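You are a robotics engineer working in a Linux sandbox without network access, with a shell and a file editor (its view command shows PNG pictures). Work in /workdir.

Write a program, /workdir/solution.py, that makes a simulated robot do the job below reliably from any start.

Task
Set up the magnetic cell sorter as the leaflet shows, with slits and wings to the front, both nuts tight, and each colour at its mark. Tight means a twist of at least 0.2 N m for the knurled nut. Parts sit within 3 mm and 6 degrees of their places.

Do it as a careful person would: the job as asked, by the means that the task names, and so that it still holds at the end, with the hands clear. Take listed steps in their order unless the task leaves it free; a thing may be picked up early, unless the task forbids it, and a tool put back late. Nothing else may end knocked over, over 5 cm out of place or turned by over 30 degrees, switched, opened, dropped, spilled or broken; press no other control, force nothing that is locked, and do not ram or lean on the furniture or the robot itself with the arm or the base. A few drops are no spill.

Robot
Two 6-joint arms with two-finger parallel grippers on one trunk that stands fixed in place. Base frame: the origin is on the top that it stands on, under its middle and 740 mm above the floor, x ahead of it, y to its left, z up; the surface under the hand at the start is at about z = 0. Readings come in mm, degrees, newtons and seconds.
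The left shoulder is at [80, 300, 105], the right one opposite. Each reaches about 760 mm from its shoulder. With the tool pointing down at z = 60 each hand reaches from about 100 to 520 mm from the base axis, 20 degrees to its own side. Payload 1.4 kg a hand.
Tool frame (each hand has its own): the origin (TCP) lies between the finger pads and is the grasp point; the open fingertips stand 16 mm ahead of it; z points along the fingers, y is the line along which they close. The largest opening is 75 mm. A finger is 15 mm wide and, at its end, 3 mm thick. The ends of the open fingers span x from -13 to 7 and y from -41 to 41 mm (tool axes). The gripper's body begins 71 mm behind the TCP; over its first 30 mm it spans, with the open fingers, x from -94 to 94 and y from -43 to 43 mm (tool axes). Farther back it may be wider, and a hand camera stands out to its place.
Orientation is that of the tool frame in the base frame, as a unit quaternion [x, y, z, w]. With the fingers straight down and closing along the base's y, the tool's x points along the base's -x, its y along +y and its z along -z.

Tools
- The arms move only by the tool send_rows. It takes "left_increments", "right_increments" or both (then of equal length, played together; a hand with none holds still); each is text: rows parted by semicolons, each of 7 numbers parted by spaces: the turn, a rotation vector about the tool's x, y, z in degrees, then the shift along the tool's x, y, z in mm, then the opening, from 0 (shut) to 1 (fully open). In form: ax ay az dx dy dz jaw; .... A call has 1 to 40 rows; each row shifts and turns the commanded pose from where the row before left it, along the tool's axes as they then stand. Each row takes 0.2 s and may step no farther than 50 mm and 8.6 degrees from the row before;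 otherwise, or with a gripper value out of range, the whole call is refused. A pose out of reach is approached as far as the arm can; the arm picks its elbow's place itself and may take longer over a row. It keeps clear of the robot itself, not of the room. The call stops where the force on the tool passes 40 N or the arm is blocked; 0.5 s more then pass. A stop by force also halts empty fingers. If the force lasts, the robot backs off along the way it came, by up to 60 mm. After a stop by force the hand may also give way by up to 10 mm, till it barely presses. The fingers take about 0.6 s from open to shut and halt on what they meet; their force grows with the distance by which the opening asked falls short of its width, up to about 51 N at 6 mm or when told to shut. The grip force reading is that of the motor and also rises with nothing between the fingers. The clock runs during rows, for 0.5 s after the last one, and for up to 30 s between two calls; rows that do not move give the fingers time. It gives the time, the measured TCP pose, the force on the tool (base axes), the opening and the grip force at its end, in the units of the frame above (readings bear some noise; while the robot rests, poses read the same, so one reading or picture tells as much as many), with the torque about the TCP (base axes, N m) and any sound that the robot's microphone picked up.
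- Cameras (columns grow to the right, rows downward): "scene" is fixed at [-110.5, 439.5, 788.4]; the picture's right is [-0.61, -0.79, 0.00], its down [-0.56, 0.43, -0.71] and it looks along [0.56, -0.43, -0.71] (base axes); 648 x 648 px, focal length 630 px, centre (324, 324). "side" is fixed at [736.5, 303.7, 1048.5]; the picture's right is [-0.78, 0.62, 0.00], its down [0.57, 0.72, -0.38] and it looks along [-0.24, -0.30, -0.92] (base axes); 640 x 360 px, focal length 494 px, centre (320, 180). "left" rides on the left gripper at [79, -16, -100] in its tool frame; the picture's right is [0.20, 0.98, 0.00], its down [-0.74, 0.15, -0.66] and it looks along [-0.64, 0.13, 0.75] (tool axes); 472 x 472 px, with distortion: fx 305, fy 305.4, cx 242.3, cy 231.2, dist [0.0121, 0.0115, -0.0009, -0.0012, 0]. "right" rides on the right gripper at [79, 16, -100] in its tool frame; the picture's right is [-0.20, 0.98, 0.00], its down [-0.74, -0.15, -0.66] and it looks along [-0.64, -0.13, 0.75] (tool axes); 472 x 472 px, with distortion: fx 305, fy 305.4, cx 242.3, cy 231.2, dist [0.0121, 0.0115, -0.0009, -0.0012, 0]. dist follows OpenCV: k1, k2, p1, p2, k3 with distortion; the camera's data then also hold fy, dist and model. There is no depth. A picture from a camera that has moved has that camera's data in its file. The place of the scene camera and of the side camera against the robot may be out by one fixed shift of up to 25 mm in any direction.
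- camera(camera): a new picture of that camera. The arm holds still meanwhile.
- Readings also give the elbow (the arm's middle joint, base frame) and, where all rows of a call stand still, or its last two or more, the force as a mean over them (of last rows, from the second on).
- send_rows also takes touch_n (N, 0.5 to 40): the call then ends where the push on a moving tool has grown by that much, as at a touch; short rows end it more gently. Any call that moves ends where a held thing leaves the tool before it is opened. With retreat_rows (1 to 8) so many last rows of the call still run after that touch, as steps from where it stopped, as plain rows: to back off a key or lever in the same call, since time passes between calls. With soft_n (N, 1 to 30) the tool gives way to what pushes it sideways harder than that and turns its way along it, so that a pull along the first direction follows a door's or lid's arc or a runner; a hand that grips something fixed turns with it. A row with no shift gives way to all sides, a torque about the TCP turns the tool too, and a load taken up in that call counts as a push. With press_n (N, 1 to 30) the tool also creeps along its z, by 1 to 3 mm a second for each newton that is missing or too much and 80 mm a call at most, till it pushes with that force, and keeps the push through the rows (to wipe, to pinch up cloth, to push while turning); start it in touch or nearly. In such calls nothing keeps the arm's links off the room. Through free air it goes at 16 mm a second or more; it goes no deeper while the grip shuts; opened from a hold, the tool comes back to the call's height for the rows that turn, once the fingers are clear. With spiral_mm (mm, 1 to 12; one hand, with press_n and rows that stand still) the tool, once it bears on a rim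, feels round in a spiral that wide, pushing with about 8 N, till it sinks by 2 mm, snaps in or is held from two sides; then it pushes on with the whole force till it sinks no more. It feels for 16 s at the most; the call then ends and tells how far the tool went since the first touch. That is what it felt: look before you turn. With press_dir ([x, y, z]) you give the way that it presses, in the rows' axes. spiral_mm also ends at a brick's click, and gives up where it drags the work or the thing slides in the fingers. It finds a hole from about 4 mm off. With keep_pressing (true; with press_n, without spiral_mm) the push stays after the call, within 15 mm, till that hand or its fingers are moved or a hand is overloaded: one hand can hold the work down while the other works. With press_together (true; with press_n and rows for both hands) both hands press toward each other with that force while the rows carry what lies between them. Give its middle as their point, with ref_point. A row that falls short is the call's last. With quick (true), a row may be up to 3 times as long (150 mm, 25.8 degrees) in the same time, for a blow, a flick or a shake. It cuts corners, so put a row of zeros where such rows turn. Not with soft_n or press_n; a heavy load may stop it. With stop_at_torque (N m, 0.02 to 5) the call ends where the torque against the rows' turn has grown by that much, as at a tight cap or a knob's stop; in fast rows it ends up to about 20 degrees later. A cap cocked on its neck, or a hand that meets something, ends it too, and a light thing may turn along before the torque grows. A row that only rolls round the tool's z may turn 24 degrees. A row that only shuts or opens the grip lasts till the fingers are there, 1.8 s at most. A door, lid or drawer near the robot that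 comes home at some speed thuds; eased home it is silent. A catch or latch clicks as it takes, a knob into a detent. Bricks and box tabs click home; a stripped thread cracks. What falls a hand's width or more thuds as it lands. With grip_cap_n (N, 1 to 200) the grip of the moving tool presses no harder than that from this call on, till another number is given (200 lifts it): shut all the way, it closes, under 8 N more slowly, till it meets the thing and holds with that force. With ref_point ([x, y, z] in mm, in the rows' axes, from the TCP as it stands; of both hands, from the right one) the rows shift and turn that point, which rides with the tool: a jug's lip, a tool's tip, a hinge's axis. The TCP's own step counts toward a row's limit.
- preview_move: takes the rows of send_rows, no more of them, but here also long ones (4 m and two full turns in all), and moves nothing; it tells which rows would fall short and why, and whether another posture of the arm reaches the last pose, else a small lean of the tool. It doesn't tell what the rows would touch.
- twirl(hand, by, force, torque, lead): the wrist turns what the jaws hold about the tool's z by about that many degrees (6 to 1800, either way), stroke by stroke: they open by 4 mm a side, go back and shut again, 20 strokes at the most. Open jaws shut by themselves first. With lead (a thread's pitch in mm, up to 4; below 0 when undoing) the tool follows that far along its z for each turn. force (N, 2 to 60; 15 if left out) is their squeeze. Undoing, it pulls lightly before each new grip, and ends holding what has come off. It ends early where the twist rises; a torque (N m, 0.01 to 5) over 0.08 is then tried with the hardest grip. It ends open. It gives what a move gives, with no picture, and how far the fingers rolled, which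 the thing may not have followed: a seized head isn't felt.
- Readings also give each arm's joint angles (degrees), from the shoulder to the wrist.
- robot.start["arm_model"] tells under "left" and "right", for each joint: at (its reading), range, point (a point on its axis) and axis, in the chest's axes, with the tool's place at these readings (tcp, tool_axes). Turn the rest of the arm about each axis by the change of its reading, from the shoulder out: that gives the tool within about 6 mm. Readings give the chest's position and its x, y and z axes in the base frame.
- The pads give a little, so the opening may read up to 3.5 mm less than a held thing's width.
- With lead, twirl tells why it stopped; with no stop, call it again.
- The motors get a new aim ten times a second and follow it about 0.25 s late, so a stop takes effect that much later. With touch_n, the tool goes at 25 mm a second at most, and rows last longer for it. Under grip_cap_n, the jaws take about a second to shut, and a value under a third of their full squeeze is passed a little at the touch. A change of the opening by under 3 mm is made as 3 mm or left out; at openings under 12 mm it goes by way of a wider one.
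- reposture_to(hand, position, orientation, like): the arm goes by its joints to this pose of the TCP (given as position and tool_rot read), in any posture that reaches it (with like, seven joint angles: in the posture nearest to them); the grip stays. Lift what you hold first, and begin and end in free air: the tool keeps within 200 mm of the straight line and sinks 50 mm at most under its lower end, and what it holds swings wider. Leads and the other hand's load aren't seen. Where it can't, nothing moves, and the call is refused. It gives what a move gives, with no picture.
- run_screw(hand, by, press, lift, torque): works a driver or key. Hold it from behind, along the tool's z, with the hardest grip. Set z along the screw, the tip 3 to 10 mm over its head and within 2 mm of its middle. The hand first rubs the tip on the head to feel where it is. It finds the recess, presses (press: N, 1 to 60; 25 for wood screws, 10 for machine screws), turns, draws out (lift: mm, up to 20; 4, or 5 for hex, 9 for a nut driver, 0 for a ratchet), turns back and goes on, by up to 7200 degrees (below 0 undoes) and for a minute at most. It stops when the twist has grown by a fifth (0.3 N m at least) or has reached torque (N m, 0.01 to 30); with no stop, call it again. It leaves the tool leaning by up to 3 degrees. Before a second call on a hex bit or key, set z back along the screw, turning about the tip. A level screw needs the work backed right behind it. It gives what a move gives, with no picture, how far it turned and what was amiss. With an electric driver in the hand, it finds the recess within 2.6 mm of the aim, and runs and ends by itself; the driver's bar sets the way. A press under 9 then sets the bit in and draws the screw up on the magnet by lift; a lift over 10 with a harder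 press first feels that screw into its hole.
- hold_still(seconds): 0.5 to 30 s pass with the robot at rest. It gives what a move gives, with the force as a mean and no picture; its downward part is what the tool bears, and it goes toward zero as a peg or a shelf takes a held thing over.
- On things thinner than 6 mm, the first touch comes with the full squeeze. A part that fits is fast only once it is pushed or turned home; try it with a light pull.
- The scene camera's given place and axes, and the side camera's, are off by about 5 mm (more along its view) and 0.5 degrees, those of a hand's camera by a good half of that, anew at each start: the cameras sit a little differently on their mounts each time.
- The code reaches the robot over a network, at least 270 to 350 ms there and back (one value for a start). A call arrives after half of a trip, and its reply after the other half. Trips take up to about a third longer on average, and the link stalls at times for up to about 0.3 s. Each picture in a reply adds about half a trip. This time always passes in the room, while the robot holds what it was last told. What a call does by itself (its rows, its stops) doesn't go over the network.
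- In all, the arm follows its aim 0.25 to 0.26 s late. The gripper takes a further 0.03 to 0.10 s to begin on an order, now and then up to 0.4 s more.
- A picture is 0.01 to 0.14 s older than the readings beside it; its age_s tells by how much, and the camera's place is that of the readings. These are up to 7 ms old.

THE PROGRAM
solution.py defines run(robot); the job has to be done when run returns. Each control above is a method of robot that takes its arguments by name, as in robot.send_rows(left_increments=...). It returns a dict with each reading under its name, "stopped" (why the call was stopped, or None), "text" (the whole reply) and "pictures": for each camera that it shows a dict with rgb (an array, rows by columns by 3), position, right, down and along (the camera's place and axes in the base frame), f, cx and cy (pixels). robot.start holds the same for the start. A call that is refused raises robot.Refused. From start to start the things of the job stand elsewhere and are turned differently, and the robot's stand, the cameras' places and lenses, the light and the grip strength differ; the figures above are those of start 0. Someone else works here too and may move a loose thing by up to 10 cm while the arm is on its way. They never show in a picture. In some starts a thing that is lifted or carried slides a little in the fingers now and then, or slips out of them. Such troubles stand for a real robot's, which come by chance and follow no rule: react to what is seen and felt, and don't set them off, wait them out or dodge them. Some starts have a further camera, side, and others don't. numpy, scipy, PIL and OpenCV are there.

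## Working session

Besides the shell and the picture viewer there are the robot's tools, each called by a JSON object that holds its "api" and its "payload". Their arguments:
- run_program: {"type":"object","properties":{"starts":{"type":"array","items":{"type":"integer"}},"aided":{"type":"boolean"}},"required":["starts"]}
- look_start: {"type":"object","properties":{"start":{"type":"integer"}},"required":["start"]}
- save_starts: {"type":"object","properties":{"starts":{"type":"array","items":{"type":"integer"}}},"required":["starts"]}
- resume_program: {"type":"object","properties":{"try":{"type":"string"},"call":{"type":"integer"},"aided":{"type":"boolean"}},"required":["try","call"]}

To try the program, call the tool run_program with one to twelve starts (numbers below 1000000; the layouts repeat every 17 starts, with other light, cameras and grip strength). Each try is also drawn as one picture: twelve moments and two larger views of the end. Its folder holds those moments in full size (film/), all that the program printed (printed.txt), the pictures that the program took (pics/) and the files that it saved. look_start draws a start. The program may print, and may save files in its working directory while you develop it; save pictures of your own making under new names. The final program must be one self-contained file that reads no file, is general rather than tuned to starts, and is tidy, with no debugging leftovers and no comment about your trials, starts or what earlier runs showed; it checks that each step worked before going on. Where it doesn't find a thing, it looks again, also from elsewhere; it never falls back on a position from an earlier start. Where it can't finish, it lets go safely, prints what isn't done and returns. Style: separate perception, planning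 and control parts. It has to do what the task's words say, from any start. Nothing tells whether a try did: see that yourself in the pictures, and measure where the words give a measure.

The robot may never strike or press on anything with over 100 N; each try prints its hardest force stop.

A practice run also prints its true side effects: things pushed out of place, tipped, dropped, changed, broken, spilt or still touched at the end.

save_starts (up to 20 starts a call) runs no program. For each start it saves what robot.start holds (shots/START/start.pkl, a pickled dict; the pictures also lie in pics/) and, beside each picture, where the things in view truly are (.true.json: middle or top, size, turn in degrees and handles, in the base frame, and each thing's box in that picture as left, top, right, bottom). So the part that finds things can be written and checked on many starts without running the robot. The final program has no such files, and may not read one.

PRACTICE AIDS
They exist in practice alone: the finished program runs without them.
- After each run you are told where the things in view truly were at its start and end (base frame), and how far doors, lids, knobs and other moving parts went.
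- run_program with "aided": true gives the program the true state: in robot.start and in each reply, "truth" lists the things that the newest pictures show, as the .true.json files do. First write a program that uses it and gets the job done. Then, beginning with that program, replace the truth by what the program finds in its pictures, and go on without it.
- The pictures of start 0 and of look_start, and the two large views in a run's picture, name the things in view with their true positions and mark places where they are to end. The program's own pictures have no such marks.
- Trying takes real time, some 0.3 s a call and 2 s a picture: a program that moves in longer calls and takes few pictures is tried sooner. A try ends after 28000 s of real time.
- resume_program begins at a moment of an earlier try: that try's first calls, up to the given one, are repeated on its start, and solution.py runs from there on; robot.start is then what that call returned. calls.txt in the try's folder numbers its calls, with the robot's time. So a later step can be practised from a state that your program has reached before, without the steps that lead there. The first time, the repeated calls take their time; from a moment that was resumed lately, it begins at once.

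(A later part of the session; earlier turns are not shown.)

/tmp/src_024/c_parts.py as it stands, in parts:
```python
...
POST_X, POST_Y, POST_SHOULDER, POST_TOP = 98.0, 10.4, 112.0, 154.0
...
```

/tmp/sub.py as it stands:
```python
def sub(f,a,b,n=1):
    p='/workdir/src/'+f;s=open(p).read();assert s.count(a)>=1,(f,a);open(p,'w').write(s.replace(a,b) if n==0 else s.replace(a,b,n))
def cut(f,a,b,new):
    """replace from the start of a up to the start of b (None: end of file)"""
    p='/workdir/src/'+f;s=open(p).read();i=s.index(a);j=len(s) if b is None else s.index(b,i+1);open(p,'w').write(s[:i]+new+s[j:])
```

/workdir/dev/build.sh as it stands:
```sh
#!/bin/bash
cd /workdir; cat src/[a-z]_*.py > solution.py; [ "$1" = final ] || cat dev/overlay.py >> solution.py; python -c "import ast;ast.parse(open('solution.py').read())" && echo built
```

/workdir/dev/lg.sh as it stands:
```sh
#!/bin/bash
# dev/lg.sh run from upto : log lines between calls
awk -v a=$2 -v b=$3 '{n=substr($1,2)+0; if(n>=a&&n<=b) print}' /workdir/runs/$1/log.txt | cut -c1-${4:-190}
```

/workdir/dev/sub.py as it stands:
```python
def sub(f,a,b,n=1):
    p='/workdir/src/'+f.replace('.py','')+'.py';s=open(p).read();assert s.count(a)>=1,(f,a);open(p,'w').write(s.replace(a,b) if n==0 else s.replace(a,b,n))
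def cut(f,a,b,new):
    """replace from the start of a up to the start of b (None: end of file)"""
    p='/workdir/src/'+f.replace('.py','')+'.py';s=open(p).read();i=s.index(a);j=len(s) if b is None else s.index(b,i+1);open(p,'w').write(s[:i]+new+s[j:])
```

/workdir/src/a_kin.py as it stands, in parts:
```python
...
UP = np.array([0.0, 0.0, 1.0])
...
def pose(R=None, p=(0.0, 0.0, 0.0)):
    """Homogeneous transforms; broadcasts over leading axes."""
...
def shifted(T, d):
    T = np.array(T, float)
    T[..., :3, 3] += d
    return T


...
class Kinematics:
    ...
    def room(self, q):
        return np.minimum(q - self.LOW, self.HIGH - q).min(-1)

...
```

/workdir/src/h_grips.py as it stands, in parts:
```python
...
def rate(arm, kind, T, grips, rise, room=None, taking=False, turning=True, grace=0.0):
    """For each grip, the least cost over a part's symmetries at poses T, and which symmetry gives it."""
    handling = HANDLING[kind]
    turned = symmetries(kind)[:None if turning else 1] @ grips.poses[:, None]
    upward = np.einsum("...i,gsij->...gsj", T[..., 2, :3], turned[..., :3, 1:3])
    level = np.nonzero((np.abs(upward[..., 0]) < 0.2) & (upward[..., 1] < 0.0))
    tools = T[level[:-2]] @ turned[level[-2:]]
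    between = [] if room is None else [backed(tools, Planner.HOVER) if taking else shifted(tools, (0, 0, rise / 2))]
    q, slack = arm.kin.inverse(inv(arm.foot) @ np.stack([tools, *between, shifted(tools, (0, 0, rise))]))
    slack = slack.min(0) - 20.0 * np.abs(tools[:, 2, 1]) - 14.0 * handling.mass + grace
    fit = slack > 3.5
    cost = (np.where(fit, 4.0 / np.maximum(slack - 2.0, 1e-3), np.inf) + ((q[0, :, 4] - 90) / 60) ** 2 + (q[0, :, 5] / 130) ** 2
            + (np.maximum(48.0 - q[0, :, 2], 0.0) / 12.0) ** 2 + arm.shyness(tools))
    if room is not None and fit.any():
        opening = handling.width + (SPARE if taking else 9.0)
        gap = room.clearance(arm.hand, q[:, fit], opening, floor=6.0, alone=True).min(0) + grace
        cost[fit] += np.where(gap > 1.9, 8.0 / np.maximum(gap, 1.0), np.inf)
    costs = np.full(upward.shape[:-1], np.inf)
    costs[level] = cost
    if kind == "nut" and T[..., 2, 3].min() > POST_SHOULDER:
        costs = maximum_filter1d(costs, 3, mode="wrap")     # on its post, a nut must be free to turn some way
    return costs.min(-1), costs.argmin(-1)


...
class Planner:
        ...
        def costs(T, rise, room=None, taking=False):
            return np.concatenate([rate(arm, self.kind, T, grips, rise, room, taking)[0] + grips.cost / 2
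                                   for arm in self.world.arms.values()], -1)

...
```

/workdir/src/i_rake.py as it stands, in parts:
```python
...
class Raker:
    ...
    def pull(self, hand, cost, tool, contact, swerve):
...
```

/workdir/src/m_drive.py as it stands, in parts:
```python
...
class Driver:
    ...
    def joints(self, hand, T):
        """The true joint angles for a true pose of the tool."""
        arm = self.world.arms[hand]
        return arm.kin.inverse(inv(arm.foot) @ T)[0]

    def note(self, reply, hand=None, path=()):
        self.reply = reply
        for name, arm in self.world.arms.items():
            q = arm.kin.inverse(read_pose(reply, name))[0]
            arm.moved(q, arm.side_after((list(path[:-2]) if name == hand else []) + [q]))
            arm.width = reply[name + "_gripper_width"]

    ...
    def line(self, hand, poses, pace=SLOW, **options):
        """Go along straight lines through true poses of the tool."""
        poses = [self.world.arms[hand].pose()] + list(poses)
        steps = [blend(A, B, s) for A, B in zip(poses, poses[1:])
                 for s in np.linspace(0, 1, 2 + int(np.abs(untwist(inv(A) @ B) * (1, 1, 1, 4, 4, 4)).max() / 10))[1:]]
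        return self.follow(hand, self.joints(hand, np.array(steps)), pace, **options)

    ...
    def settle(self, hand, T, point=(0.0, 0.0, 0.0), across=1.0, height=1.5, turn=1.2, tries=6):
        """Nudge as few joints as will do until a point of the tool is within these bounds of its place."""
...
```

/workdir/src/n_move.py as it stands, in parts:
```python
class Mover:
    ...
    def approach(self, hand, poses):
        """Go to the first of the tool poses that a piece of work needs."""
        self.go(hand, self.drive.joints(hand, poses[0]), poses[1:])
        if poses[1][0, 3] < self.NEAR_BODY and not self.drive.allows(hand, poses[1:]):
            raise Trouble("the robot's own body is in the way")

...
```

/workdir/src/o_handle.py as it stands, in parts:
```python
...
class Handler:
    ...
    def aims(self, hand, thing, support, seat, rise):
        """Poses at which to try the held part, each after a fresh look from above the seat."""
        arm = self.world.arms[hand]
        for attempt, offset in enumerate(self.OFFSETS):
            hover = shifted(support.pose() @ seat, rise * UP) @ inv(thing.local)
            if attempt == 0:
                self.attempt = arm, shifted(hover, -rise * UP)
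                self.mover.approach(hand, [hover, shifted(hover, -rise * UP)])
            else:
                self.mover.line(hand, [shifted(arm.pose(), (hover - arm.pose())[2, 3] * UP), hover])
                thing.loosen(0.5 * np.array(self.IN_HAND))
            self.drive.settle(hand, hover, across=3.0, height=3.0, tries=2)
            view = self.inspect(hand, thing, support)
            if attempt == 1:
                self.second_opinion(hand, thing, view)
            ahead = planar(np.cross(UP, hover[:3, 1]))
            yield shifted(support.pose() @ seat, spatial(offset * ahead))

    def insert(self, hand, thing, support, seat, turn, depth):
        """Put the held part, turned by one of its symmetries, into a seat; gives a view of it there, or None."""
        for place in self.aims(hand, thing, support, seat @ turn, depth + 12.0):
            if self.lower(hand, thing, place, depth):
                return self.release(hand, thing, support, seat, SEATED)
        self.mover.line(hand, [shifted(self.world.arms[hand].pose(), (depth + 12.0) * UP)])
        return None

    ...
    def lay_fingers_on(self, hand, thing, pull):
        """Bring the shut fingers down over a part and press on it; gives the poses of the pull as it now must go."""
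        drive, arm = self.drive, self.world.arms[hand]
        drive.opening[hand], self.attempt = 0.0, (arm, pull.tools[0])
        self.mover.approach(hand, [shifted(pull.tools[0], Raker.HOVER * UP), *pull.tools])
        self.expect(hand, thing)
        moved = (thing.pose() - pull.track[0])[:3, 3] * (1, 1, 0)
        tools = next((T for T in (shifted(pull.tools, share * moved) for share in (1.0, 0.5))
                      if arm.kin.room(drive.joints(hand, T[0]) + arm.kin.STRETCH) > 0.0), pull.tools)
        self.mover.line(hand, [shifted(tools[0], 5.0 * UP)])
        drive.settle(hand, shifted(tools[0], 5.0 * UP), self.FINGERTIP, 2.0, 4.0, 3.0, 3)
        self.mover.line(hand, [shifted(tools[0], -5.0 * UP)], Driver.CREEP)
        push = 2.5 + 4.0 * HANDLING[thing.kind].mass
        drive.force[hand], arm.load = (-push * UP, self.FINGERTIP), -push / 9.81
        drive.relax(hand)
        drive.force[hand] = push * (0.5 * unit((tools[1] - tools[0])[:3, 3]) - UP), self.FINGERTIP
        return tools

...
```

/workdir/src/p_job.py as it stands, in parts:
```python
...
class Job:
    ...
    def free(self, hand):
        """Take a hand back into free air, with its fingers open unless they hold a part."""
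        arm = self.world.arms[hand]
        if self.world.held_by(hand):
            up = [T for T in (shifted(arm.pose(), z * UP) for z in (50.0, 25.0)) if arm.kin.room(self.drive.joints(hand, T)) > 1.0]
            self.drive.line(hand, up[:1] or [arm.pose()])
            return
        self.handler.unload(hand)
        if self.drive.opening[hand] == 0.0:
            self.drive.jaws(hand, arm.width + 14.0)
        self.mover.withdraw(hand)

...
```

```bash
cd /workdir && python3 - <<'EOF'
import sys; sys.path.insert(0,'dev')
from sub import sub,cut
sub('m_drive','''    def note(self, reply''','''    def reachable(self, hand, poses, spare=0.0):
        """Those of the true poses that the arm reaches with this many degrees to spare."""
        kin = self.world.arms[hand].kin
        return [T for T in poses if kin.room(self.joints(hand, T) + kin.STRETCH) > spare]

    def note(self, reply''')
sub('o_handle','''                self.mover.approach(hand, [hover, shifted(hover, -rise * UP)])
''','''                higher = self.drive.reachable(hand, [shifted(hover, z * UP) for z in (25.0, 12.0) if arm.load > 0.1], 2.0)[:1]
                self.mover.approach(hand, [*higher, hover, shifted(hover, -rise * UP)])
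                if higher:      # a heavy part hangs lower and more aslant on the way than at rest
                    self.drive.settle(hand, higher[0], across=4.0, height=4.0, turn=2.0, tries=2)
                    self.mover.line(hand, [hover])
''')
sub('o_handle','''        tools = next((T for T in (shifted(pull.tools, share * moved) for share in (1.0, 0.5))
                      if arm.kin.room(drive.joints(hand, T[0]) + arm.kin.STRETCH) > 0.0), pull.tools)
''','''        shares = [share for share in (1.0, 0.5) if drive.reachable(hand, [shifted(pull.tools[0], share * moved)])]
        tools = shifted(pull.tools, max(shares, default=0.0) * moved)
''')
sub('p_job','''            up = [T for T in (shifted(arm.pose(), z * UP) for z in (50.0, 25.0)) if arm.kin.room(self.drive.joints(hand, T)) > 1.0]
''','''            up = self.drive.reachable(hand, [shifted(arm.pose(), z * UP) for z in (50.0, 25.0)], 1.0)
''')
sub('h_grips','''    costs = np.full(upward.shape[:-1], np.inf)
    costs[level] = cost
    if kind == "nut" and T[..., 2, 3].min() > POST_SHOULDER:
''','''    costs = np.full(upward.shape[:-1], np.inf)
    costs[level] = cost
    if kind == "nut" and T[..., 2, 3].min() > POST_SHOULDER:
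        costs += (np.maximum(upward[..., 1] + 0.65, 0.0) / 0.15) ** 2   # a flat hand turns it badly
''')
EOF
grep -n "STRETCH" src/a_kin.py; dev/dryall.sh 0 1 2 3 4 5 6 7 8 9 10 11 12 13 14 15 16 2>&1 | tail -40; cat dev/dryall.sh
```

```text
147:    STRETCH = np.array([0.0, 0.0, 8.0, 0.0, 0.0, 0.0])      # how much straighter the elbow may be for coarse work
    ims=dry(int(s));cv2.imwrite(f'/tmp/dry{s}.png',np.hstack(ims))
  File "/workdir/dev/dry.py", line 49, in dry
    w=w or mapped(s)
           ~~~~~~^^^
  File "<string>", line 7, in mapped
FileNotFoundError: [Errno 2] No such file or directory: '/workdir/dev/cache/w12.pkl'
--- 13
Laying the rack down for another grip.
Laying the bar down for another grip.
   stroke right 136.0 tilt 47
   stroke right 124.0 tilt 30
The sorter is set up.
== layout 13 robot time 919 cpu 24
--- 14
Traceback (most recent call last):
  File "/workdir/dev/dry.py", line 63, in <module>
    ims=dry(int(s));cv2.imwrite(f'/tmp/dry{s}.png',np.hstack(ims))
  File "/workdir/dev/dry.py", line 49, in dry
    w=w or mapped(s)
           ~~~~~~^^^
  File "<string>", line 7, in mapped
FileNotFoundError: [Errno 2] No such file or directory: '/workdir/dev/cache/w14.pkl'
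--- 15
Traceback (most recent call last):
  File "/workdir/dev/dry.py", line 63, in <module>
    ims=dry(int(s));cv2.imwrite(f'/tmp/dry{s}.png',np.hstack(ims))
  File "/workdir/dev/dry.py", line 49, in dry
    w=w or mapped(s)
           ~~~~~~^^^
  File "<string>", line 7, in mapped
FileNotFoundError: [Errno 2] No such file or directory: '/workdir/dev/cache/w15.pkl'
--- 16
Traceback (most recent call last):
  File "/workdir/dev/dry.py", line 63, in <module>
    ims=dry(int(s));cv2.imwrite(f'/tmp/dry{s}.png',np.hstack(ims))
  File "/workdir/dev/dry.py", line 49, in dry
    w=w or mapped(s)
           ~~~~~~^^^
  File "<string>", line 7, in mapped
FileNotFoundError: [Errno 2] No such file or directory: '/workdir/dev/cache/w16.pkl'
#!/bin/bash
# dry-run layouts on two cores; short report
cd /workdir; export OMP_NUM_THREADS=1
printf "%s\n" "$@" | xargs -P 2 -I{} sh -c 'timeout 280 python -u dev/dry.py {} > /tmp/dry{}.txt 2>&1'
for s in "$@"; do echo "--- $s"; grep -v "^    [lr]\|^Taking\|^Tightening" /tmp/dry$s.txt | uniq -c | sed 's/^ *1 //' | head -30; done
```

```bash
cd /workdir && for s in 0 1 2 3 4 5 6 7 8 9 10 13; do echo "--- $s: $(grep -c 'Laying' /tmp/dry$s.txt) lay, $(grep -c 'Drawing' /tmp/dry$s.txt) rake, $(grep -c 'Setting' /tmp/dry$s.txt) aside, $(grep -c Moving /tmp/dry$s.txt) tow, $(grep -c Trouble /tmp/dry$s.txt) troubles; $(grep stroke /tmp/dry$s.txt | tr -s ' ' | tr '\n' ' ') $(tail -2 /tmp/dry$s.txt | tr '\n' ' ')"; done
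```

```text
--- 0: 3 lay, 2 rake, 0 aside, 1 tow, 0 troubles;  stroke right 136.0 tilt 47  stroke left 136.0 tilt 40  The sorter is set up. == layout 0 robot time 1052 cpu 34 
--- 1: 4 lay, 2 rake, 0 aside, 1 tow, 0 troubles;  stroke right 120.0 tilt 47  stroke right 132.0 tilt 35  The sorter is set up. == layout 1 robot time 1101 cpu 27 
--- 2: 2 lay, 1 rake, 1 aside, 2 tow, 0 troubles;  stroke left 96.0 tilt 47  stroke right 128.0 tilt 44  The sorter is set up. == layout 2 robot time 1108 cpu 41 
--- 3: 2 lay, 2 rake, 1 aside, 2 tow, 0 troubles;  stroke right 128.0 tilt 40  stroke right 136.0 tilt 35  The sorter is set up. == layout 3 robot time 1063 cpu 38 
--- 4: 1 lay, 2 rake, 0 aside, 2 tow, 0 troubles;  stroke right 120.0 tilt 35  stroke right 120.0 tilt 25  The sorter is set up. == layout 4 robot time 1034 cpu 26 
--- 5: 5 lay, 2 rake, 1 aside, 2 tow, 0 troubles;  stroke left 128.0 tilt 40  stroke left 120.0 tilt 25  The sorter is set up. == layout 5 robot time 1189 cpu 45 
--- 6: 5 lay, 1 rake, 0 aside, 2 tow, 0 troubles;  stroke right 128.0 tilt 47  stroke right 116.0 tilt 20  The sorter is set up. == layout 6 robot time 1125 cpu 31 
--- 7: 1 lay, 6 rake, 2 aside, 3 tow, 0 troubles;  stroke left 128.0 tilt 44  stroke left 120.0 tilt 25  The sorter is set up. == layout 7 robot time 1245 cpu 72 
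--- 8: 1 lay, 2 rake, 0 aside, 3 tow, 0 troubles;  stroke left 128.0 tilt 44  stroke left 136.0 tilt 35  The sorter is set up. == layout 8 robot time 1021 cpu 44 
--- 9: 1 lay, 0 rake, 0 aside, 2 tow, 0 troubles;  stroke right 128.0 tilt 44  stroke left 132.0 tilt 35  The sorter is set up. == layout 9 robot time 957 cpu 29 
--- 10: 2 lay, 1 rake, 1 aside, 3 tow, 0 troubles;  stroke left 136.0 tilt 40  stroke right 136.0 tilt 40  The sorter is set up. == layout 10 robot time 1091 cpu 43 
--- 13: 2 lay, 0 rake, 0 aside, 0 tow, 0 troubles;  stroke right 136.0 tilt 47  stroke right 124.0 tilt 30  The sorter is set up. == layout 13 robot time 919 cpu 24 
```

```bash
cd /workdir && grep -H "STOP.*left the\|left the fingers" runs/02[0-4]*/log.txt | cut -c1-200; ls runs | tail -40 | tr '\n' ' '; du -sh runs; df -h /workdir | tail -1
```

```text
runs/020_start4/log.txt:[676 1320s] STOP stopped in row 5 (right hand): the held thing left the tool; the commanded pose is now the measured one
runs/021_start15/log.txt:[105 236s] STOP stopped in row 4 (right hand): the held thing left the tool; the commanded pose is now the measured one
runs/024_start22/log.txt:[567 1159s] STOP stopped in row 4 (left hand): the held thing left the tool; the commanded pose is now the measured one
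runs/024_start23/log.txt:[174 391s] STOP stopped in row 7 (right hand): the held thing left the tool; the commanded pose is now the measured one
runs/024_start27/log.txt:[589 1210s] STOP stopped in row 5 (right hand): the held thing left the tool; the commanded pose is now the measured one
011_start13 012_start13 013_start13 014_start13 015_start13 016_start13 017_start13 018_start13 019_start13 020_start0 020_start13 020_start4 020_start6 021_start1 021_start10 021_start11 021_start12 021_start14 021_start15 021_start2 021_start3 021_start5 021_start7 021_start8 021_start9 022_start10 023_start13 024_start17 024_start20 024_start22 024_start23 024_start24 024_start25 024_start27 024_start28 024_start30 024_start31 024_start32 024_start33 025_start0 3.1G	runs
/dev/vda        252G  5.2G   76G   7% /
```

```bash
cd /workdir && cat src/f_find.py
```

```text
# ------------------------------------------------ perception: finding things

class Finder:
    """Finds things anywhere on the table, from views whose cameras are roughly known."""

    REGION = np.array([[-120.0, -760.0], [1000.0, 560.0]])
    MIDDLE = {"tube": 55.5, "strainer": 18.0, "nut": 10.0}
    TUMBLED = {"tube": (), "strainer": (63.0, 180.0), "nut": (50.0, 180.0)}     # tilts at which they rest, other than lying flat
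    PRINTS = {"red": ((135, 209), (0, 116), (-134, 27), (1, 218), (-133, 118), (134, 115), (0, 34)),
              "purple": ((135, 48), (-133, 151), (1, 61))}

    def __init__(self, world):
        self.world = world

    @staticmethod
    def on_level(view, uv, z):
        """Where the rays of pixels meet a level plane; far away for those that do not."""
        d = view.picture.rays(uv) @ view.T[:3, :3].T
        return view.T[:3, 3] + d * (z - view.T[2, 3]) / np.minimum(d[..., 2:], -1e-3)

    def patches(self, view, colour, z, least, most):
        """Middles of the patches of a colour that would measure least to most mm across at a height."""
        found = []
        for blob in view.picture.blobs(colour, 0.25, 5):
            uv = (blob.min(0) + blob.max(0)) / 2
            p = self.on_level(view, uv, z)
            size = np.ptp(blob, axis=0).max() * apply(inv(view.T), p)[2] / view.picture.f[0]
            if least < size < most and self.inside(p):
                found.append(p)
        return found

    def inside(self, p):
        return bool((p[:2] > self.REGION[0]).all() and (p[:2] < self.REGION[1]).all())

    # -- large things, each from one view

    def beam_guesses(self, view, thing):
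        colour, (length, _, top) = BEAMS[thing.kind], np.ptp(thing.shape.corners, axis=0) + (2, 0, 0)
        for blob in view.picture.blobs(colour, 0.25, 80):
            points = self.on_level(view, blob[::len(blob) // 1500 + 1], 0.7 * top)[:, :2]
            (x, y), (a, b), yaw = cv2.minAreaRect(points.astype(np.float32))
            a, b, yaw = (a, b, yaw) if a > b else (b, a, yaw + 90)
            if 0.5 * length < a < 1.2 * length + 50 and 22 < b < 110 and self.inside(np.array([x, y])):
                for along in (0,) if a > length - 8 else (-(length - a) / 2, (length - a) / 2):
                    for turn in (0, 180) if thing.kind == "bar" else (0,):
                        yield flat_pose(x, y, yaw) @ flat_pose(along, 0, turn), thing.shape

    def stand_guesses(self, view):
        """The four marks lie in a row; they also tell the order of the colours."""
        marks = [(c, p) for c in COLOURS for p in self.patches(view, c, BASE_TOP, 9, 36)]
        for first, a in marks:
            for last, b in marks:
                if first != last and abs(np.linalg.norm(b - a) - 3 * PITCH) < 18:
                    between = [[c for c, p in marks if np.linalg.norm(p - a - (b - a) * k / 3) < 8] for k in (1, 2)]
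                    if all(between) and len({first, last, between[0][0], between[1][0]}) == 4:
                        row = flat_pose(*(a + b)[:2] / 2, np.degrees(np.arctan2(*(b - a)[1::-1])))
                        yield row @ pose(p=(0, 40.8, 0)), stand_shape((first, between[0][0], between[1][0], last))

    def large(self, view, thing, screens):
        """The best match for the stand, the rack or the bar anywhere in a view, or None."""
        best, own = None, thing.shape
        for guess, thing.shape in list(self.stand_guesses(view) if thing.kind == "stand" else self.beam_guesses(view, thing)):
            fit = self.world.fit(view, thing, screens, guess, resting(5, 3))
            if fit.quality > 0.62 and fit.count > 30 and (best is None or fit.score() > best.score()):
                best = best if thing.kind in BEAMS and fit.ends_elsewhere(BEAMS[thing.kind]) else fit
        thing.shape = own
        return best

    # -- other things, from several views

    def judge(self, thing, guess, sigma, views, most=6):
        """Refine a guessed pose over the nearest views; gives the mean quality, the pose and the fits."""
        turn = adjoint(pose(guess[:3, :3].T))
        S, fits = turn @ np.diag(np.square(sigma, dtype=float)) @ turn.T, []
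        middle = apply(guess, thing.shape.ball()[0])
        for view in sorted(views, key=lambda v: np.linalg.norm(v.T[:3, 3] - middle) / v.picture.f[0]):
            A = inv(view.T) @ guess
            if len(fits) < most and view.picture.sees(apply(A, thing.shape.ball()[0]), -40):
                fit = Fit(view.picture, thing.shape, A, S + np.diag([0.5] * 3 + [0] * 3),
                          self.world.shown(view, thing, view.screens))
                if fit.share > 0.45:
                    fits.append(fit)
                    if fit.quality > 0.5:
                        guess = view.T @ fit.A
                        S = S @ np.linalg.inv(np.eye(6) + 0.3 * fit.likelihood()[0] @ S)
        return (sum(f.quality for f in fits) / (len(fits) + 0.3)), guess, fits

    def spots(self, views, colour, z, size):
        """Places at a height where the views agree on a small patch of a colour, best first."""
        seen = [[p for p in self.patches(v, colour, z, 0.35 * size, 1.7 * size)
                 if self.world.clear(v.picture, v.screens, apply(inv(v.T), p[None]))[0]] for v in views]
        ranked = []
        for p in [p for some in seen for p in some]:
            near = [min(some, key=lambda s: np.linalg.norm(s - p)) if some else None for some in seen]
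            agree = [q is not None and np.linalg.norm(q - p) < 9 for q in near]
            against = sum(self.world.clear(v.picture, v.screens, apply(inv(v.T), p[None]))[0]
                          for v, yes in zip(views, agree) if not yes)
            ranked.append((sum(agree) - 0.5 * against, np.mean([q for q, yes in zip(near, agree) if yes], 0)))
        best = []
        for score, p in sorted(ranked, key=lambda r: -r[0]):
            if score > 0 and all(np.linalg.norm(p - q) > 14 for q in best):
                best.append(p)
        return best

    def postures(self, thing, views, tumbled):
        """(quality, pose) for the places where a small coloured thing may stand or lie, best first."""
        colour, middle, foot = thing.colour or "brass", self.MIDDLE[thing.kind], HOLDER_FLOOR.get(thing.kind, 0.0)
        found = []
        for p in self.spots(views, colour, foot + middle, 27)[:5]:
            quality, T, _ = self.judge(thing, pose(p=(p[0], p[1], foot)), resting(3, 0.1), views)
            found.append((quality, levelled(T, foot)))
        for tilt in (90.0, *(self.TUMBLED[thing.kind] if tumbled else ())):
            rest = thing.shape.tipped(tilt)
            x, _, z = apply(rest, (0, 0, middle))
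            for p in self.spots(views, colour, z, 27)[:5]:
                tries = [flat_pose(p[0], p[1], yaw) @ shifted(rest, (-x, 0, 0)) for yaw in range(0, 360 if tilt < 180 else 1, 30)]
                T = max((self.judge(thing, T, (3, 3, 0.2, 0.3, 0.3, 12), views, 2)[:2] for T in tries), key=lambda r: r[0])[1]
                quality, T, _ = self.judge(thing, T, (2, 2, 0.3, 1, 1, 6), views)
                found.append((quality - (0.03 if tilt == 90 and thing.kind != "nut" else 0.08 if tumbled else 0.15), T))
        return sorted(found, key=lambda r: -r[0])

    def slab_guesses(self, thing, views, count=4):
        """Poses where the views, laid onto the height of a holder's top, show a light oblong of its size."""
        cell, (lo, hi) = 4.0, (thing.shape.corners.min(0), thing.shape.corners.max(0))
        grid = np.stack(np.meshgrid(*[np.arange(a, b, cell) for a, b in self.REGION.T], [hi[2]], indexing="ij"), -1)[:, :, 0]
        total, shown = np.zeros((2,) + grid.shape[:2], np.float32), np.full(grid.shape[:2], 1.0, np.float32)
        for view in views:
            X = apply(inv(view.T), grid)
            ok = self.world.clear(view.picture, view.screens, X[::3, ::3].reshape(-1, 3)).reshape(X[::3, ::3].shape[:2])
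            ok = cv2.erode(np.kron(ok, np.ones((3, 3), np.uint8))[:len(X), :X.shape[1]], np.ones((5, 5)))
            light = cv2.GaussianBlur(view.picture.sample(view.picture.project(X).clip(-9, 9999)).min(-1), (0, 0), 0.7)
            slope = np.array(np.gradient(light))
            total += ok * slope / (np.hypot(*slope) + 8.0)
            shown += ok
        slope, rim = total / shown, thing.shape.points[thing.shape.points[:, 11] > 0]
        found, half = [], int(hi[0] / cell) + 4
        for yaw in range(0, 180, 3):
            R = axis_rot(2, yaw)
            at = ((rim[:, :3] - (lo + hi) / 2) @ R.T / cell).round().astype(int) + half
            kernels = np.zeros((2, 2 * half + 1, 2 * half + 1), np.float32)
            for k in (0, 1):
                np.add.at(kernels[k], (at[:, 0], at[:, 1]), -(rim[:, 6:9] @ R.T)[:, k])
            score = sum(cv2.filter2D(slope[k], -1, kernels[k]) for k in (0, 1))
            for _ in range(3):
                i, j = np.unravel_index(score.argmax(), score.shape)
                found.append((score[i, j], flat_pose(*grid[i, j, :2], yaw)))
                score[max(i - 8, 0):i + 9, max(j - 8, 0):j + 9] = 0
        best = []
        for _, T in sorted(found, key=lambda r: -r[0]):
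            if len(best) < count and all(np.linalg.norm(T[:3, 3] - B[:3, 3]) > 25 for B in best):
                best.append(T)
        return [T @ pose(p=-(lo + hi) / 2 * (1, 1, 0)) for T in best]

    def leaflet_guesses(self, views, count=4):
        """Poses that lay the leaflet's red and purple drawings onto patches of these colours."""
        marks = {colour: np.array([on_leaflet(*at) for at in places]) for colour, places in self.PRINTS.items()}
        turns, guesses = axis_rot(2, np.arange(0, 360, 6)), []
        for colour, points in marks.items():
            for point in points[:3]:
                for p in self.spots(views, colour, point[2], 40)[:4]:
                    guesses.append(pose(turns, (p - turns @ point) * (1, 1, 0)))
        if not guesses:
            return []
        guesses, score = np.concatenate(guesses), 0
        for view in views:
            A = inv(view.T) @ guesses
            facing = inv(A)[:, 1, 3] < 0.58 * inv(A)[:, 2, 3] - 50
            for colour, points in marks.items():
                apart = cv2.distanceTransform((~view.picture.mask(colour, 0.2)).astype(np.uint8), cv2.DIST_L2, 3)
                X = carry(A, points)
                miss = view.picture.sample(view.picture.project(X).clip(-9, 9999), apart) * X[..., 2] / view.picture.f[0]
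                score = score + (view.picture.sees(X) * facing[:, None] * (np.exp(-(miss / 12) ** 2) - 0.3)).sum(1)
        return guesses[np.argsort(-score)[:count]]

    # -- the whole table

    def settle(self, views):
        for view in views:
            self.world.recall(view)
            view.screens = self.world.screens(view)

    def track_large(self, view):
        """Find or follow the stand, the bar and the rack, and with them correct the view's camera."""
        world, seen = self.world, False
        for thing in (world.stand, world.bar, world.rack):
            if world.observe(view, [thing]).get(thing):
                seen = True
                continue
            fit = self.large(view, thing, world.screens(view))
            if fit is None:
                continue
            if not thing.known:
                T = view.T @ fit.A
                thing.shape = fit.shape
                thing.put(None, levelled(T), resting(60, 20))
            if world.plausible(view, thing, fit):
                world.accept(view, thing, fit)
                seen = True
        return seen

    def find_small(self, things, views, tumbled=False):
        """Give each of these tubes, strainers and nuts the best place that nothing else has taken, by choice near its last one."""
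        offers, last = [], [thing.middle() for thing in things if thing.known]
        for thing in things:
            thing.local = None
        self.settle(views)
        for key in {(t.kind, t.colour) for t in things}:
            alike = [t for t in things if (t.kind, t.colour) == key]
            offers += [(quality + 0.15 * any(np.linalg.norm(T[:3, 3] - p) < 70.0 for p in last), T, alike)
                       for quality, T in self.postures(alike[0], views, tumbled) if quality > 0.5]
        for _, T, alike in sorted(offers, key=lambda offer: -offer[0]):
            thing = next((t for t in alike if not t.known), None)
            if thing is not None:
                middle = apply(T, (0, 0, self.MIDDLE[thing.kind]))
                points = np.array([middle, (*middle[:2], 5.0)])
                if all(t.shape.distance(apply(inv(t.pose()), points)).min() > 3 for t in self.world.known()
                       if t.small or thing.kind != "tube" or T[2, 2] < ERECT):
                    thing.put(None, T, resting(2, 0.1) if abs(T[2, 2]) > ERECT else (2, 2, 0.5, 2, 2, 5))

    def find_fixture(self, thing, guesses, views, sigma, least=0.6):
        rough = [self.judge(thing, T, sigma, views, 3)[:2] for T in guesses]
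        fine = [self.judge(thing, T, resting(2, 1), views, 8) for _, T in sorted(rough, key=lambda r: -r[0])[:4]]
        quality, T, _ = max(fine, key=lambda r: r[0], default=(0, None, None))
        if quality > least:
            thing.put(None, levelled(T), resting(2, 1))
            self.settle(views)

    def find_columns(self, views):
        """The columns stand off the middle of their holder, which tells its front."""
        holder, columns = self.world.column_holder, self.world.columns
        self.find_fixture(holder, self.slab_guesses(holder, views), views, resting(3, 2))
        if holder.known:
            ways = (holder.local, holder.local @ flat_pose(0, 2 * holder.shape.ball()[0][1], 180))
            merit = [sum(self.judge(columns[0], T @ holder_slot("column", i), resting(0.7, 0.1), views, 8)[0]
                         for i in range(4)) for T in ways]
            holder.put(None, ways[np.argmax(merit)], resting(2, 1))
            for i, column in enumerate(columns):
                column.put(holder, holder_slot("column", i), (0.3, 0.3, 0.1, 0.4, 0.4, 1.5))

    def find_tubes(self, views):
        """Find the holder, by its tubes if they show well, and tell which colour stands in which hole."""
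        holder, tubes = self.world.tube_holder, self.world.tubes
        at = np.array([p[:2] for t in tubes for p in self.spots(views, t.colour, HOLDER_FLOOR["tube"] + self.MIDDLE["tube"], 27)[:1]])
        guesses = self.slab_guesses(holder, views)
        if len(at) == 4:
            along = np.linalg.svd(at - at.mean(0))[2][0]
            guesses.append(flat_pose(*at.mean(0), np.degrees(np.arctan2(along[1], along[0]))))
        best = (2.0, None, None)
        for guess in guesses:
            quality, T, _ = self.judge(holder, guess, resting(3, 2), views, 8)
            if quality > 0.3:
                merit = np.array([[self.colour_share(t, T @ holder_slot("tube", i), views) for i in range(4)] for t in tubes])
                rows, holes = linear_sum_assignment(-merit)
                best = max(best, (quality + merit[rows, holes].sum(), T, holes), key=lambda r: r[0])
        if best[1] is not None:
            holder.put(None, levelled(best[1]), resting(2, 1))
            for tube, hole in zip(tubes, best[2]):
                tube.put(holder, holder_slot("tube", hole), (0.3, 0.3, 0.1, 0.7, 0.7, 0.1))

    def colour_share(self, thing, T, views):
        """In what share of the views that show it the middle of a thing has its colour."""
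        hits = []
        for view in views:
            X = apply(inv(view.T) @ T, [(0, 0, self.MIDDLE[thing.kind])])
            if self.world.clear(view.picture, view.screens, X, thing)[0]:
                x, y = view.picture.project(X)[0].round().astype(int)
                hits.append(view.picture.mask(thing.colour, 0.2)[y - 2:y + 3, x - 2:x + 3].any())
        return sum(hits) / (len(hits) + 0.3)

    def find_rest(self, views):
        world = self.world
        self.settle(views)
        if not world.leaflet.known:
            self.find_fixture(world.leaflet, self.leaflet_guesses(views), views, resting(7, 4), 0.45)
        if not world.column_holder.known:
            self.find_columns(views)
        if not world.tube_holder.known:
            self.find_tubes(views)
        if not world.spare_holder.known:
            self.settle(views)
            self.find_fixture(world.spare_holder, self.slab_guesses(world.spare_holder, views), views, resting(3, 2))
        self.find_small([t for t in world.tubes + world.strainers + world.nuts if not t.known], views)

    def build(self, views):
        """Work out the cameras' errors and the places of all things from the views of a survey."""
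        world = self.world
        for view in views:
            world.recall(view)
            world.sight_fingers(view)
        waiting = sorted(views, key=lambda v: v.name in HANDS)
        for _ in range(2):
            waiting = [view for view in waiting if not self.track_large(view)]
        self.find_rest(views)
        for camera in world.cameras.values():
            camera.forget()
        for thing in world.known():
            if thing.parent is None and thing.local[2, 2] > ERECT:
                thing.put(None, thing.local, resting(8, 3))
        for view in views:
            world.recall(view)
            world.sight_fingers(view)
        for things in ([world.stand, world.bar, world.rack, world.column_holder, world.tube_holder, world.spare_holder],
                       world.tubes + world.strainers + world.nuts):
            for view in views:
                world.observe(view, things)
        self.chart(views)

    def chart(self, views):
        """The table reaches at least round the things, and between their extremes as far as it looks bare."""
        world = self.world
        self.settle(views)
        for thing in world.known():
            corners = apply(thing.pose(), thing.shape.corners)
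            world.claim(corners, 5.0 if thing is world.leaflet else 90.0)
            world.table = np.vstack([world.table, corners])
        lo, hi = world.table.min(0), world.table.max(0)
        grid = np.stack(np.meshgrid(np.arange(lo[0], hi[0], 20.0), np.arange(lo[1], hi[1], 20.0), [0.0]), -1).reshape(-1, 3)
        points, votes = grid[:, None] + 25.0 * axis_rot(2, [0, 90, 180, 270])[:, :, 0], 0
        for view in views:
            X = apply(inv(view.T), points)
            rgb = view.picture.sample(view.picture.project(X).clip(-9, 9999)) / Picture.GREY
            bare = (np.abs(rgb.mean(-1) - 1.0) < 0.3) & (np.ptp(rgb, axis=-1) < 0.1)
            votes = votes + world.clear(view.picture, view.screens, X.reshape(-1, 3)).reshape(bare.shape) * np.where(bare, 1, -1)
        world.table = np.vstack([world.table, grid[(votes > 0).all(1)]])
        world.table = world.table[ConvexHull(world.table[:, :2]).vertices]
        world.claim(world.table, 5.0)

    # -- things that have moved

    def votes(self, thing, views):
        """In how many more of the views a thing shows at its believed place than is missed there."""
        verdicts = []
        for view in views:
            self.world.recall(view)
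            verdicts.append(self.world.verdict(view, thing, self.world.fit(view, thing, self.world.screens(view))))
        return verdicts.count(True) - verdicts.count(False)

    def recognise(self, thing, views, guesses):
        """Whether a thing shows where it is believed to be or, if it is lost, at one of these (support, pose) pairs."""
        if thing.known:
            return self.votes(thing, views) > 0
        for support, local in guesses:
            thing.put(support, local, SEATED if support else resting(2.0, 2.0))
            if self.votes(thing, views) > 0:
                return True
        thing.parent = thing.local = None
        return False

    def find_large(self, thing, views):
        found = []
        for view in views:
            self.world.recall(view)
            fit = self.large(view, thing, view.screens)
            found += [(fit.score(), view.T @ fit.A, fit.shape)] if fit else []
        if found:
            _, T, thing.shape = max(found, key=lambda r: r[0])
            thing.put(None, levelled(T), resting(4, 2))

    def find_holder(self, holder, views):
        """Find a holder that has been pushed; it is taken to have turned by less than a right angle."""
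        before, middle = holder.local, holder.shape.ball()[0]
        guesses = [T for T in self.slab_guesses(holder, views, 8) if np.linalg.norm(T[:3, 3] - before[:3, 3]) < 130.0]
        guesses = [T if T[:3, 0] @ before[:3, 0] > 0 else T @ flat_pose(0, 2 * middle[1], 180) for T in guesses]
        self.find_fixture(holder, guesses, views, resting(3, 2))

    def seek(self, thing, views):
        """Search the views for a thing; gives whether it was found. If not, the belief stays as it was."""
        world, parent, local = self.world, thing.parent, thing.local
        before = thing.pose() if thing.known else None
        self.settle(views)
        if thing.kind in ("stand", "rack", "bar"):
            self.find_large(thing, views)
        elif before is None and thing.kind not in ("strainer", "nut"):
            self.find_rest(views)
        elif thing.kind in self.MIDDLE:
            self.find_small([thing], views, tumbled=True)
        elif thing.kind.endswith("holder"):
            self.find_holder(thing, views)
        if thing.known and thing.local is not local:
            for view in views:
                world.observe(view, [thing])
            if self.votes(thing, views) > 0:
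                if parent is not None and np.abs(thing.pose()[:3, 2:] - before[:3, 2:]).max() < 3.0:
                    thing.put(parent, local, SEATED)
                thing.seated, thing.misses = thing.seated and thing.parent is not None, 0
                return True
        if local is None:
            thing.local = None
        else:
            thing.put(parent, local, SEATED if parent else resting(1.0, 0.5))
        return False
```

```bash
cd /workdir && for r in 020_start4:676 021_start15:105 024_start22:567 024_start23:174 024_start27:589; do run=${r%:*}; n=${r#*:}; echo "=== $run"; dev/lg.sh $run $((n-12)) $((n+22)) 170 | head -16; done
```

```text
=== 020_start4
[666 1303s]   look right seen 3 missed [] | nut True err(-185 -192 141) stand None err(0 -0 0) yaw 0 (-97.6 10.2 141.3)
[667 1306s] >> Taking the nut.
[667 1306s]  grasp right nut (695 -119 7) tilt 47 grip (-7 -2 17) q (16 65 42 27 89 -0)
[669 1309s]   look right seen 2 missed [] | nut True err(0 0 -1) stand None err(0 -0 0) yaw 0 (695.2 -118.9 -0.7)
[673 1316s]   unsettled (0.0 -1.3 1.6 -0.6 1.1 -0.3)
[674 1317s]   shut 25.3
[676 1320s] STOP stopped in row 5 (right hand): the held thing left the tool; the commanded pose is now the measured one
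[676 1320s] >> Trouble: stopped in row 5 (right hand): the held thing left the tool; the commanded pose is now the measured one.
[681 1327s]   look scene seen 13 missed ['column'] | nut None  stand True err(0 -0 0) yaw 0
[682 1327s]   look side seen 14 missed [] | nut None  stand True err(0 -0 0) yaw 0
[685 1332s]   look right seen 1 missed [] | nut None  stand None err(0 -0 0) yaw 0
[687 1338s]   look right seen 2 missed [] | nut None  stand True err(0 -0 0) yaw 0
[687 1338s]  locate nut True (695 -119 -1) yaw 1 up 1.00 err(0 -5 -1)
[687 1338s] >> Taking the nut.
[687 1338s]  grasp right nut (695 -119 7) tilt 47 grip (-7 -2 17) q (16 65 42 27 89 -0)
[689 1342s]   look right seen 2 missed [] | nut True err(-1 -3 -1) stand None err(-1 -1 0) yaw 0 (694.4 -117.2 -0.7)
=== 021_start15
[93 204s]   look left seen 1 missed ['rack'] | bar True err(2 -1 -0) yaw -1 stand None err(2 -2 0) yaw -0
[93 204s]  locate rack True (495 119 -0) yaw 94 up 1.00 err(2 -1 -0) yaw -0
[93 204s] >> Moving the stand.
[93 204s]  tow right (98+10.4j) (401 -70) 179 -> (429 -28) 148
[93 204s]  grasp right stand (401 -70 77) tilt 28 grip (98 10 98) q (40 -3 115 41 82 -15)
[96 218s]   look right seen 13 missed [] | stand True err(3 -2 0) yaw -0
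[101 225s]   shut 13.8
[105 236s] STOP stopped in row 4 (right hand): the held thing left the tool; the commanded pose is now the measured one
[106 237s] >> Trouble: stopped in row 4 (right hand): the held thing left the tool; the commanded pose is now the measured one.
[110 242s]   look scene seen 18 missed ['stand'] | stand False err(99 19 0) yaw 2
[111 242s]   look side seen 20 missed ['stand'] | stand False err(99 19 0) yaw 2
[114 247s]   look right seen 4 missed [] | stand None err(99 19 0) yaw 2
[116 252s]   look right seen 3 missed ['stand'] | stand False err(99 19 0) yaw 2
[116 252s]  locate stand True (400 -4 0) yaw 146 up 1.00 err(3 -1 0) yaw -0
[116 252s] >> Taking the rack.
[116 252s]  grasp left rack (496 119 18) tilt 8 grip (67 0 36) q (17 43 65 69 82 -69)
=== 024_start22
[555 1136s]   look left seen 12 missed [] | yellow tube True err(-1 3 -0) stand True err(-1 3 0) yaw 1
[555 1136s] >> Laying the bar down for another grip.
[555 1136s]  grasp left bar (706 105 15) tilt 47 grip (-70 -0 19) q (9 54 59 26 65 -26)
[557 1141s]   look left seen 3 missed [] | bar True err(-2 5 -0) yaw 1 stand None err(-1 3 0) yaw 1
[561 1147s]   unsettled (-0.1 1.2 -1.7 1.0 -0.1 0.5)
[562 1148s]   shut 35.9
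[564 1151s]  lay bar (440 -200) yaw -60
[566 1156s]   look left seen 3 missed [] | bar True err(1 6 0) yaw -0 TILT 4 stand None err(-1 3 0) yaw 1 (-30.8 -0.0 65.6)
[567 1159s] STOP stopped in row 4 (left hand): the held thing left the tool; the commanded pose is now the measured one
[567 1159s] >> Trouble: stopped in row 4 (left hand): the held thing left the tool; the commanded pose is now the measured one.
[572 1164s]   look scene seen 17 missed [] | bar None  stand True err(-1 3 0) yaw 1
[573 1164s]   look side seen 13 missed ['orange tube', 'nut'] | bar None  stand True err(-1 3 0) yaw 1
[576 1171s]   look left seen 0 missed [] | bar None  stand None err(-1 3 0) yaw 1
[579 1181s]   look right seen 2 missed [] | bar None  stand None err(-1 3 0) yaw 1
[579 1181s]  locate bar True (432 -196 0) yaw -60 up 1.00 err(0 5 0) yaw 1
[579 1181s] >> Laying the bar down for another grip.
=== 024_start23
[163 367s]   look left seen 14 missed [] | rack True err(4 4 0) yaw -180 stand True err(5 2 0) yaw -0
[163 367s] >> Taking the rack.
[163 367s]  grasp right rack (351 101 18) tilt 15 grip (-21 0 29) q (53 49 57 64 78 -46)
[166 378s]   look right seen 7 missed [] | rack True err(4 2 -0) yaw -180 stand None err(5 2 0) yaw -0
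[170 384s]   unsettled (-1.5 -0.6 -0.1 -0.9 0.1 0.3)
[171 385s]   shut 37.8
[174 391s] STOP stopped in row 7 (right hand): the held thing left the tool; the commanded pose is now the measured one
[174 391s] >> Trouble: stopped in row 7 (right hand): the held thing left the tool; the commanded pose is now the measured one.
[179 397s]   look scene seen 19 missed [] | rack None  stand True err(4 2 0) yaw -0
[180 397s]   look side seen 20 missed [] | rack None  stand True err(5 2 0) yaw -0
[183 402s]   look right seen 11 missed [] | rack None  stand True err(4 2 0) yaw -0
[185 407s]   look right seen 8 missed [] | rack None  stand True err(4 2 0) yaw -0
[185 407s]  locate rack True (344 32 -0) yaw 89 up 1.00 err(-3 0 -0) yaw 180
[185 407s] >> Laying the rack down for another grip.
[185 407s]  grasp left rack (344 32 18) tilt 25 grip (55 0 29) q (34 12 113 41 69 -55)
[189 420s]   look left seen 12 missed [] | rack True err(4 4 -0) yaw 180 stand True err(4 2 0) yaw -0
=== 024_start27
[577 1188s]   wrench True 0.63
[580 1190s]   look left seen 3 missed [] | nut True err(-247 155 141) stand None err(-5 2 0) yaw -0 (-98.2 10.3 141.0)
[581 1193s] >> Taking the nut.
[581 1193s]  grasp right nut (683 -84 8) tilt 47 grip (-7 -2 17) q (20 59 54 22 94 3)
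[584 1201s]   look right seen 1 missed [] | nut True err(-6 3 -0) stand None err(-5 2 0) yaw -0 (682.6 -84.1 -0.0)
[587 1207s]   shut 25.2
[589 1210s] STOP stopped in row 5 (right hand): the held thing left the tool; the commanded pose is now the measured one
[589 1210s] >> Trouble: stopped in row 5 (right hand): the held thing left the tool; the commanded pose is now the measured one.
[594 1216s]   look scene seen 19 missed ['leaflet'] | nut None  stand True err(-5 2 0) yaw -0
[595 1216s]   look side seen 15 missed [] | nut None  stand True err(-5 2 0) yaw -0
[598 1222s]   look right seen 0 missed [] | nut None  stand None err(-5 2 0) yaw -0
[600 1228s]   look right seen 1 missed [] | nut None  stand None err(-5 2 0) yaw -0
[600 1228s]  locate nut True (652 -68 -0) yaw -0 up 1.00 err(-6 1 -0) TILT 180
[600 1228s] >> Taking the nut.
[600 1228s]  grasp right nut (652 -68 8) tilt 44 grip (-5 -5 18) q (18 58 54 30 72 -20)
[602 1235s]   look right seen 0 missed ['nut'] | nut False err(-6 1 -0) TILT 180 stand None err(-4 2 0) yaw -0 (651.7 -67.8 -0.0)
```

```bash
cd /workdir && dev/build.sh && rm -rf /tmp/src_026 && cp -r src /tmp/src_026 && python3 -c "
import ast;ast.parse(open('solution.py').read())"
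```

```text
built
```

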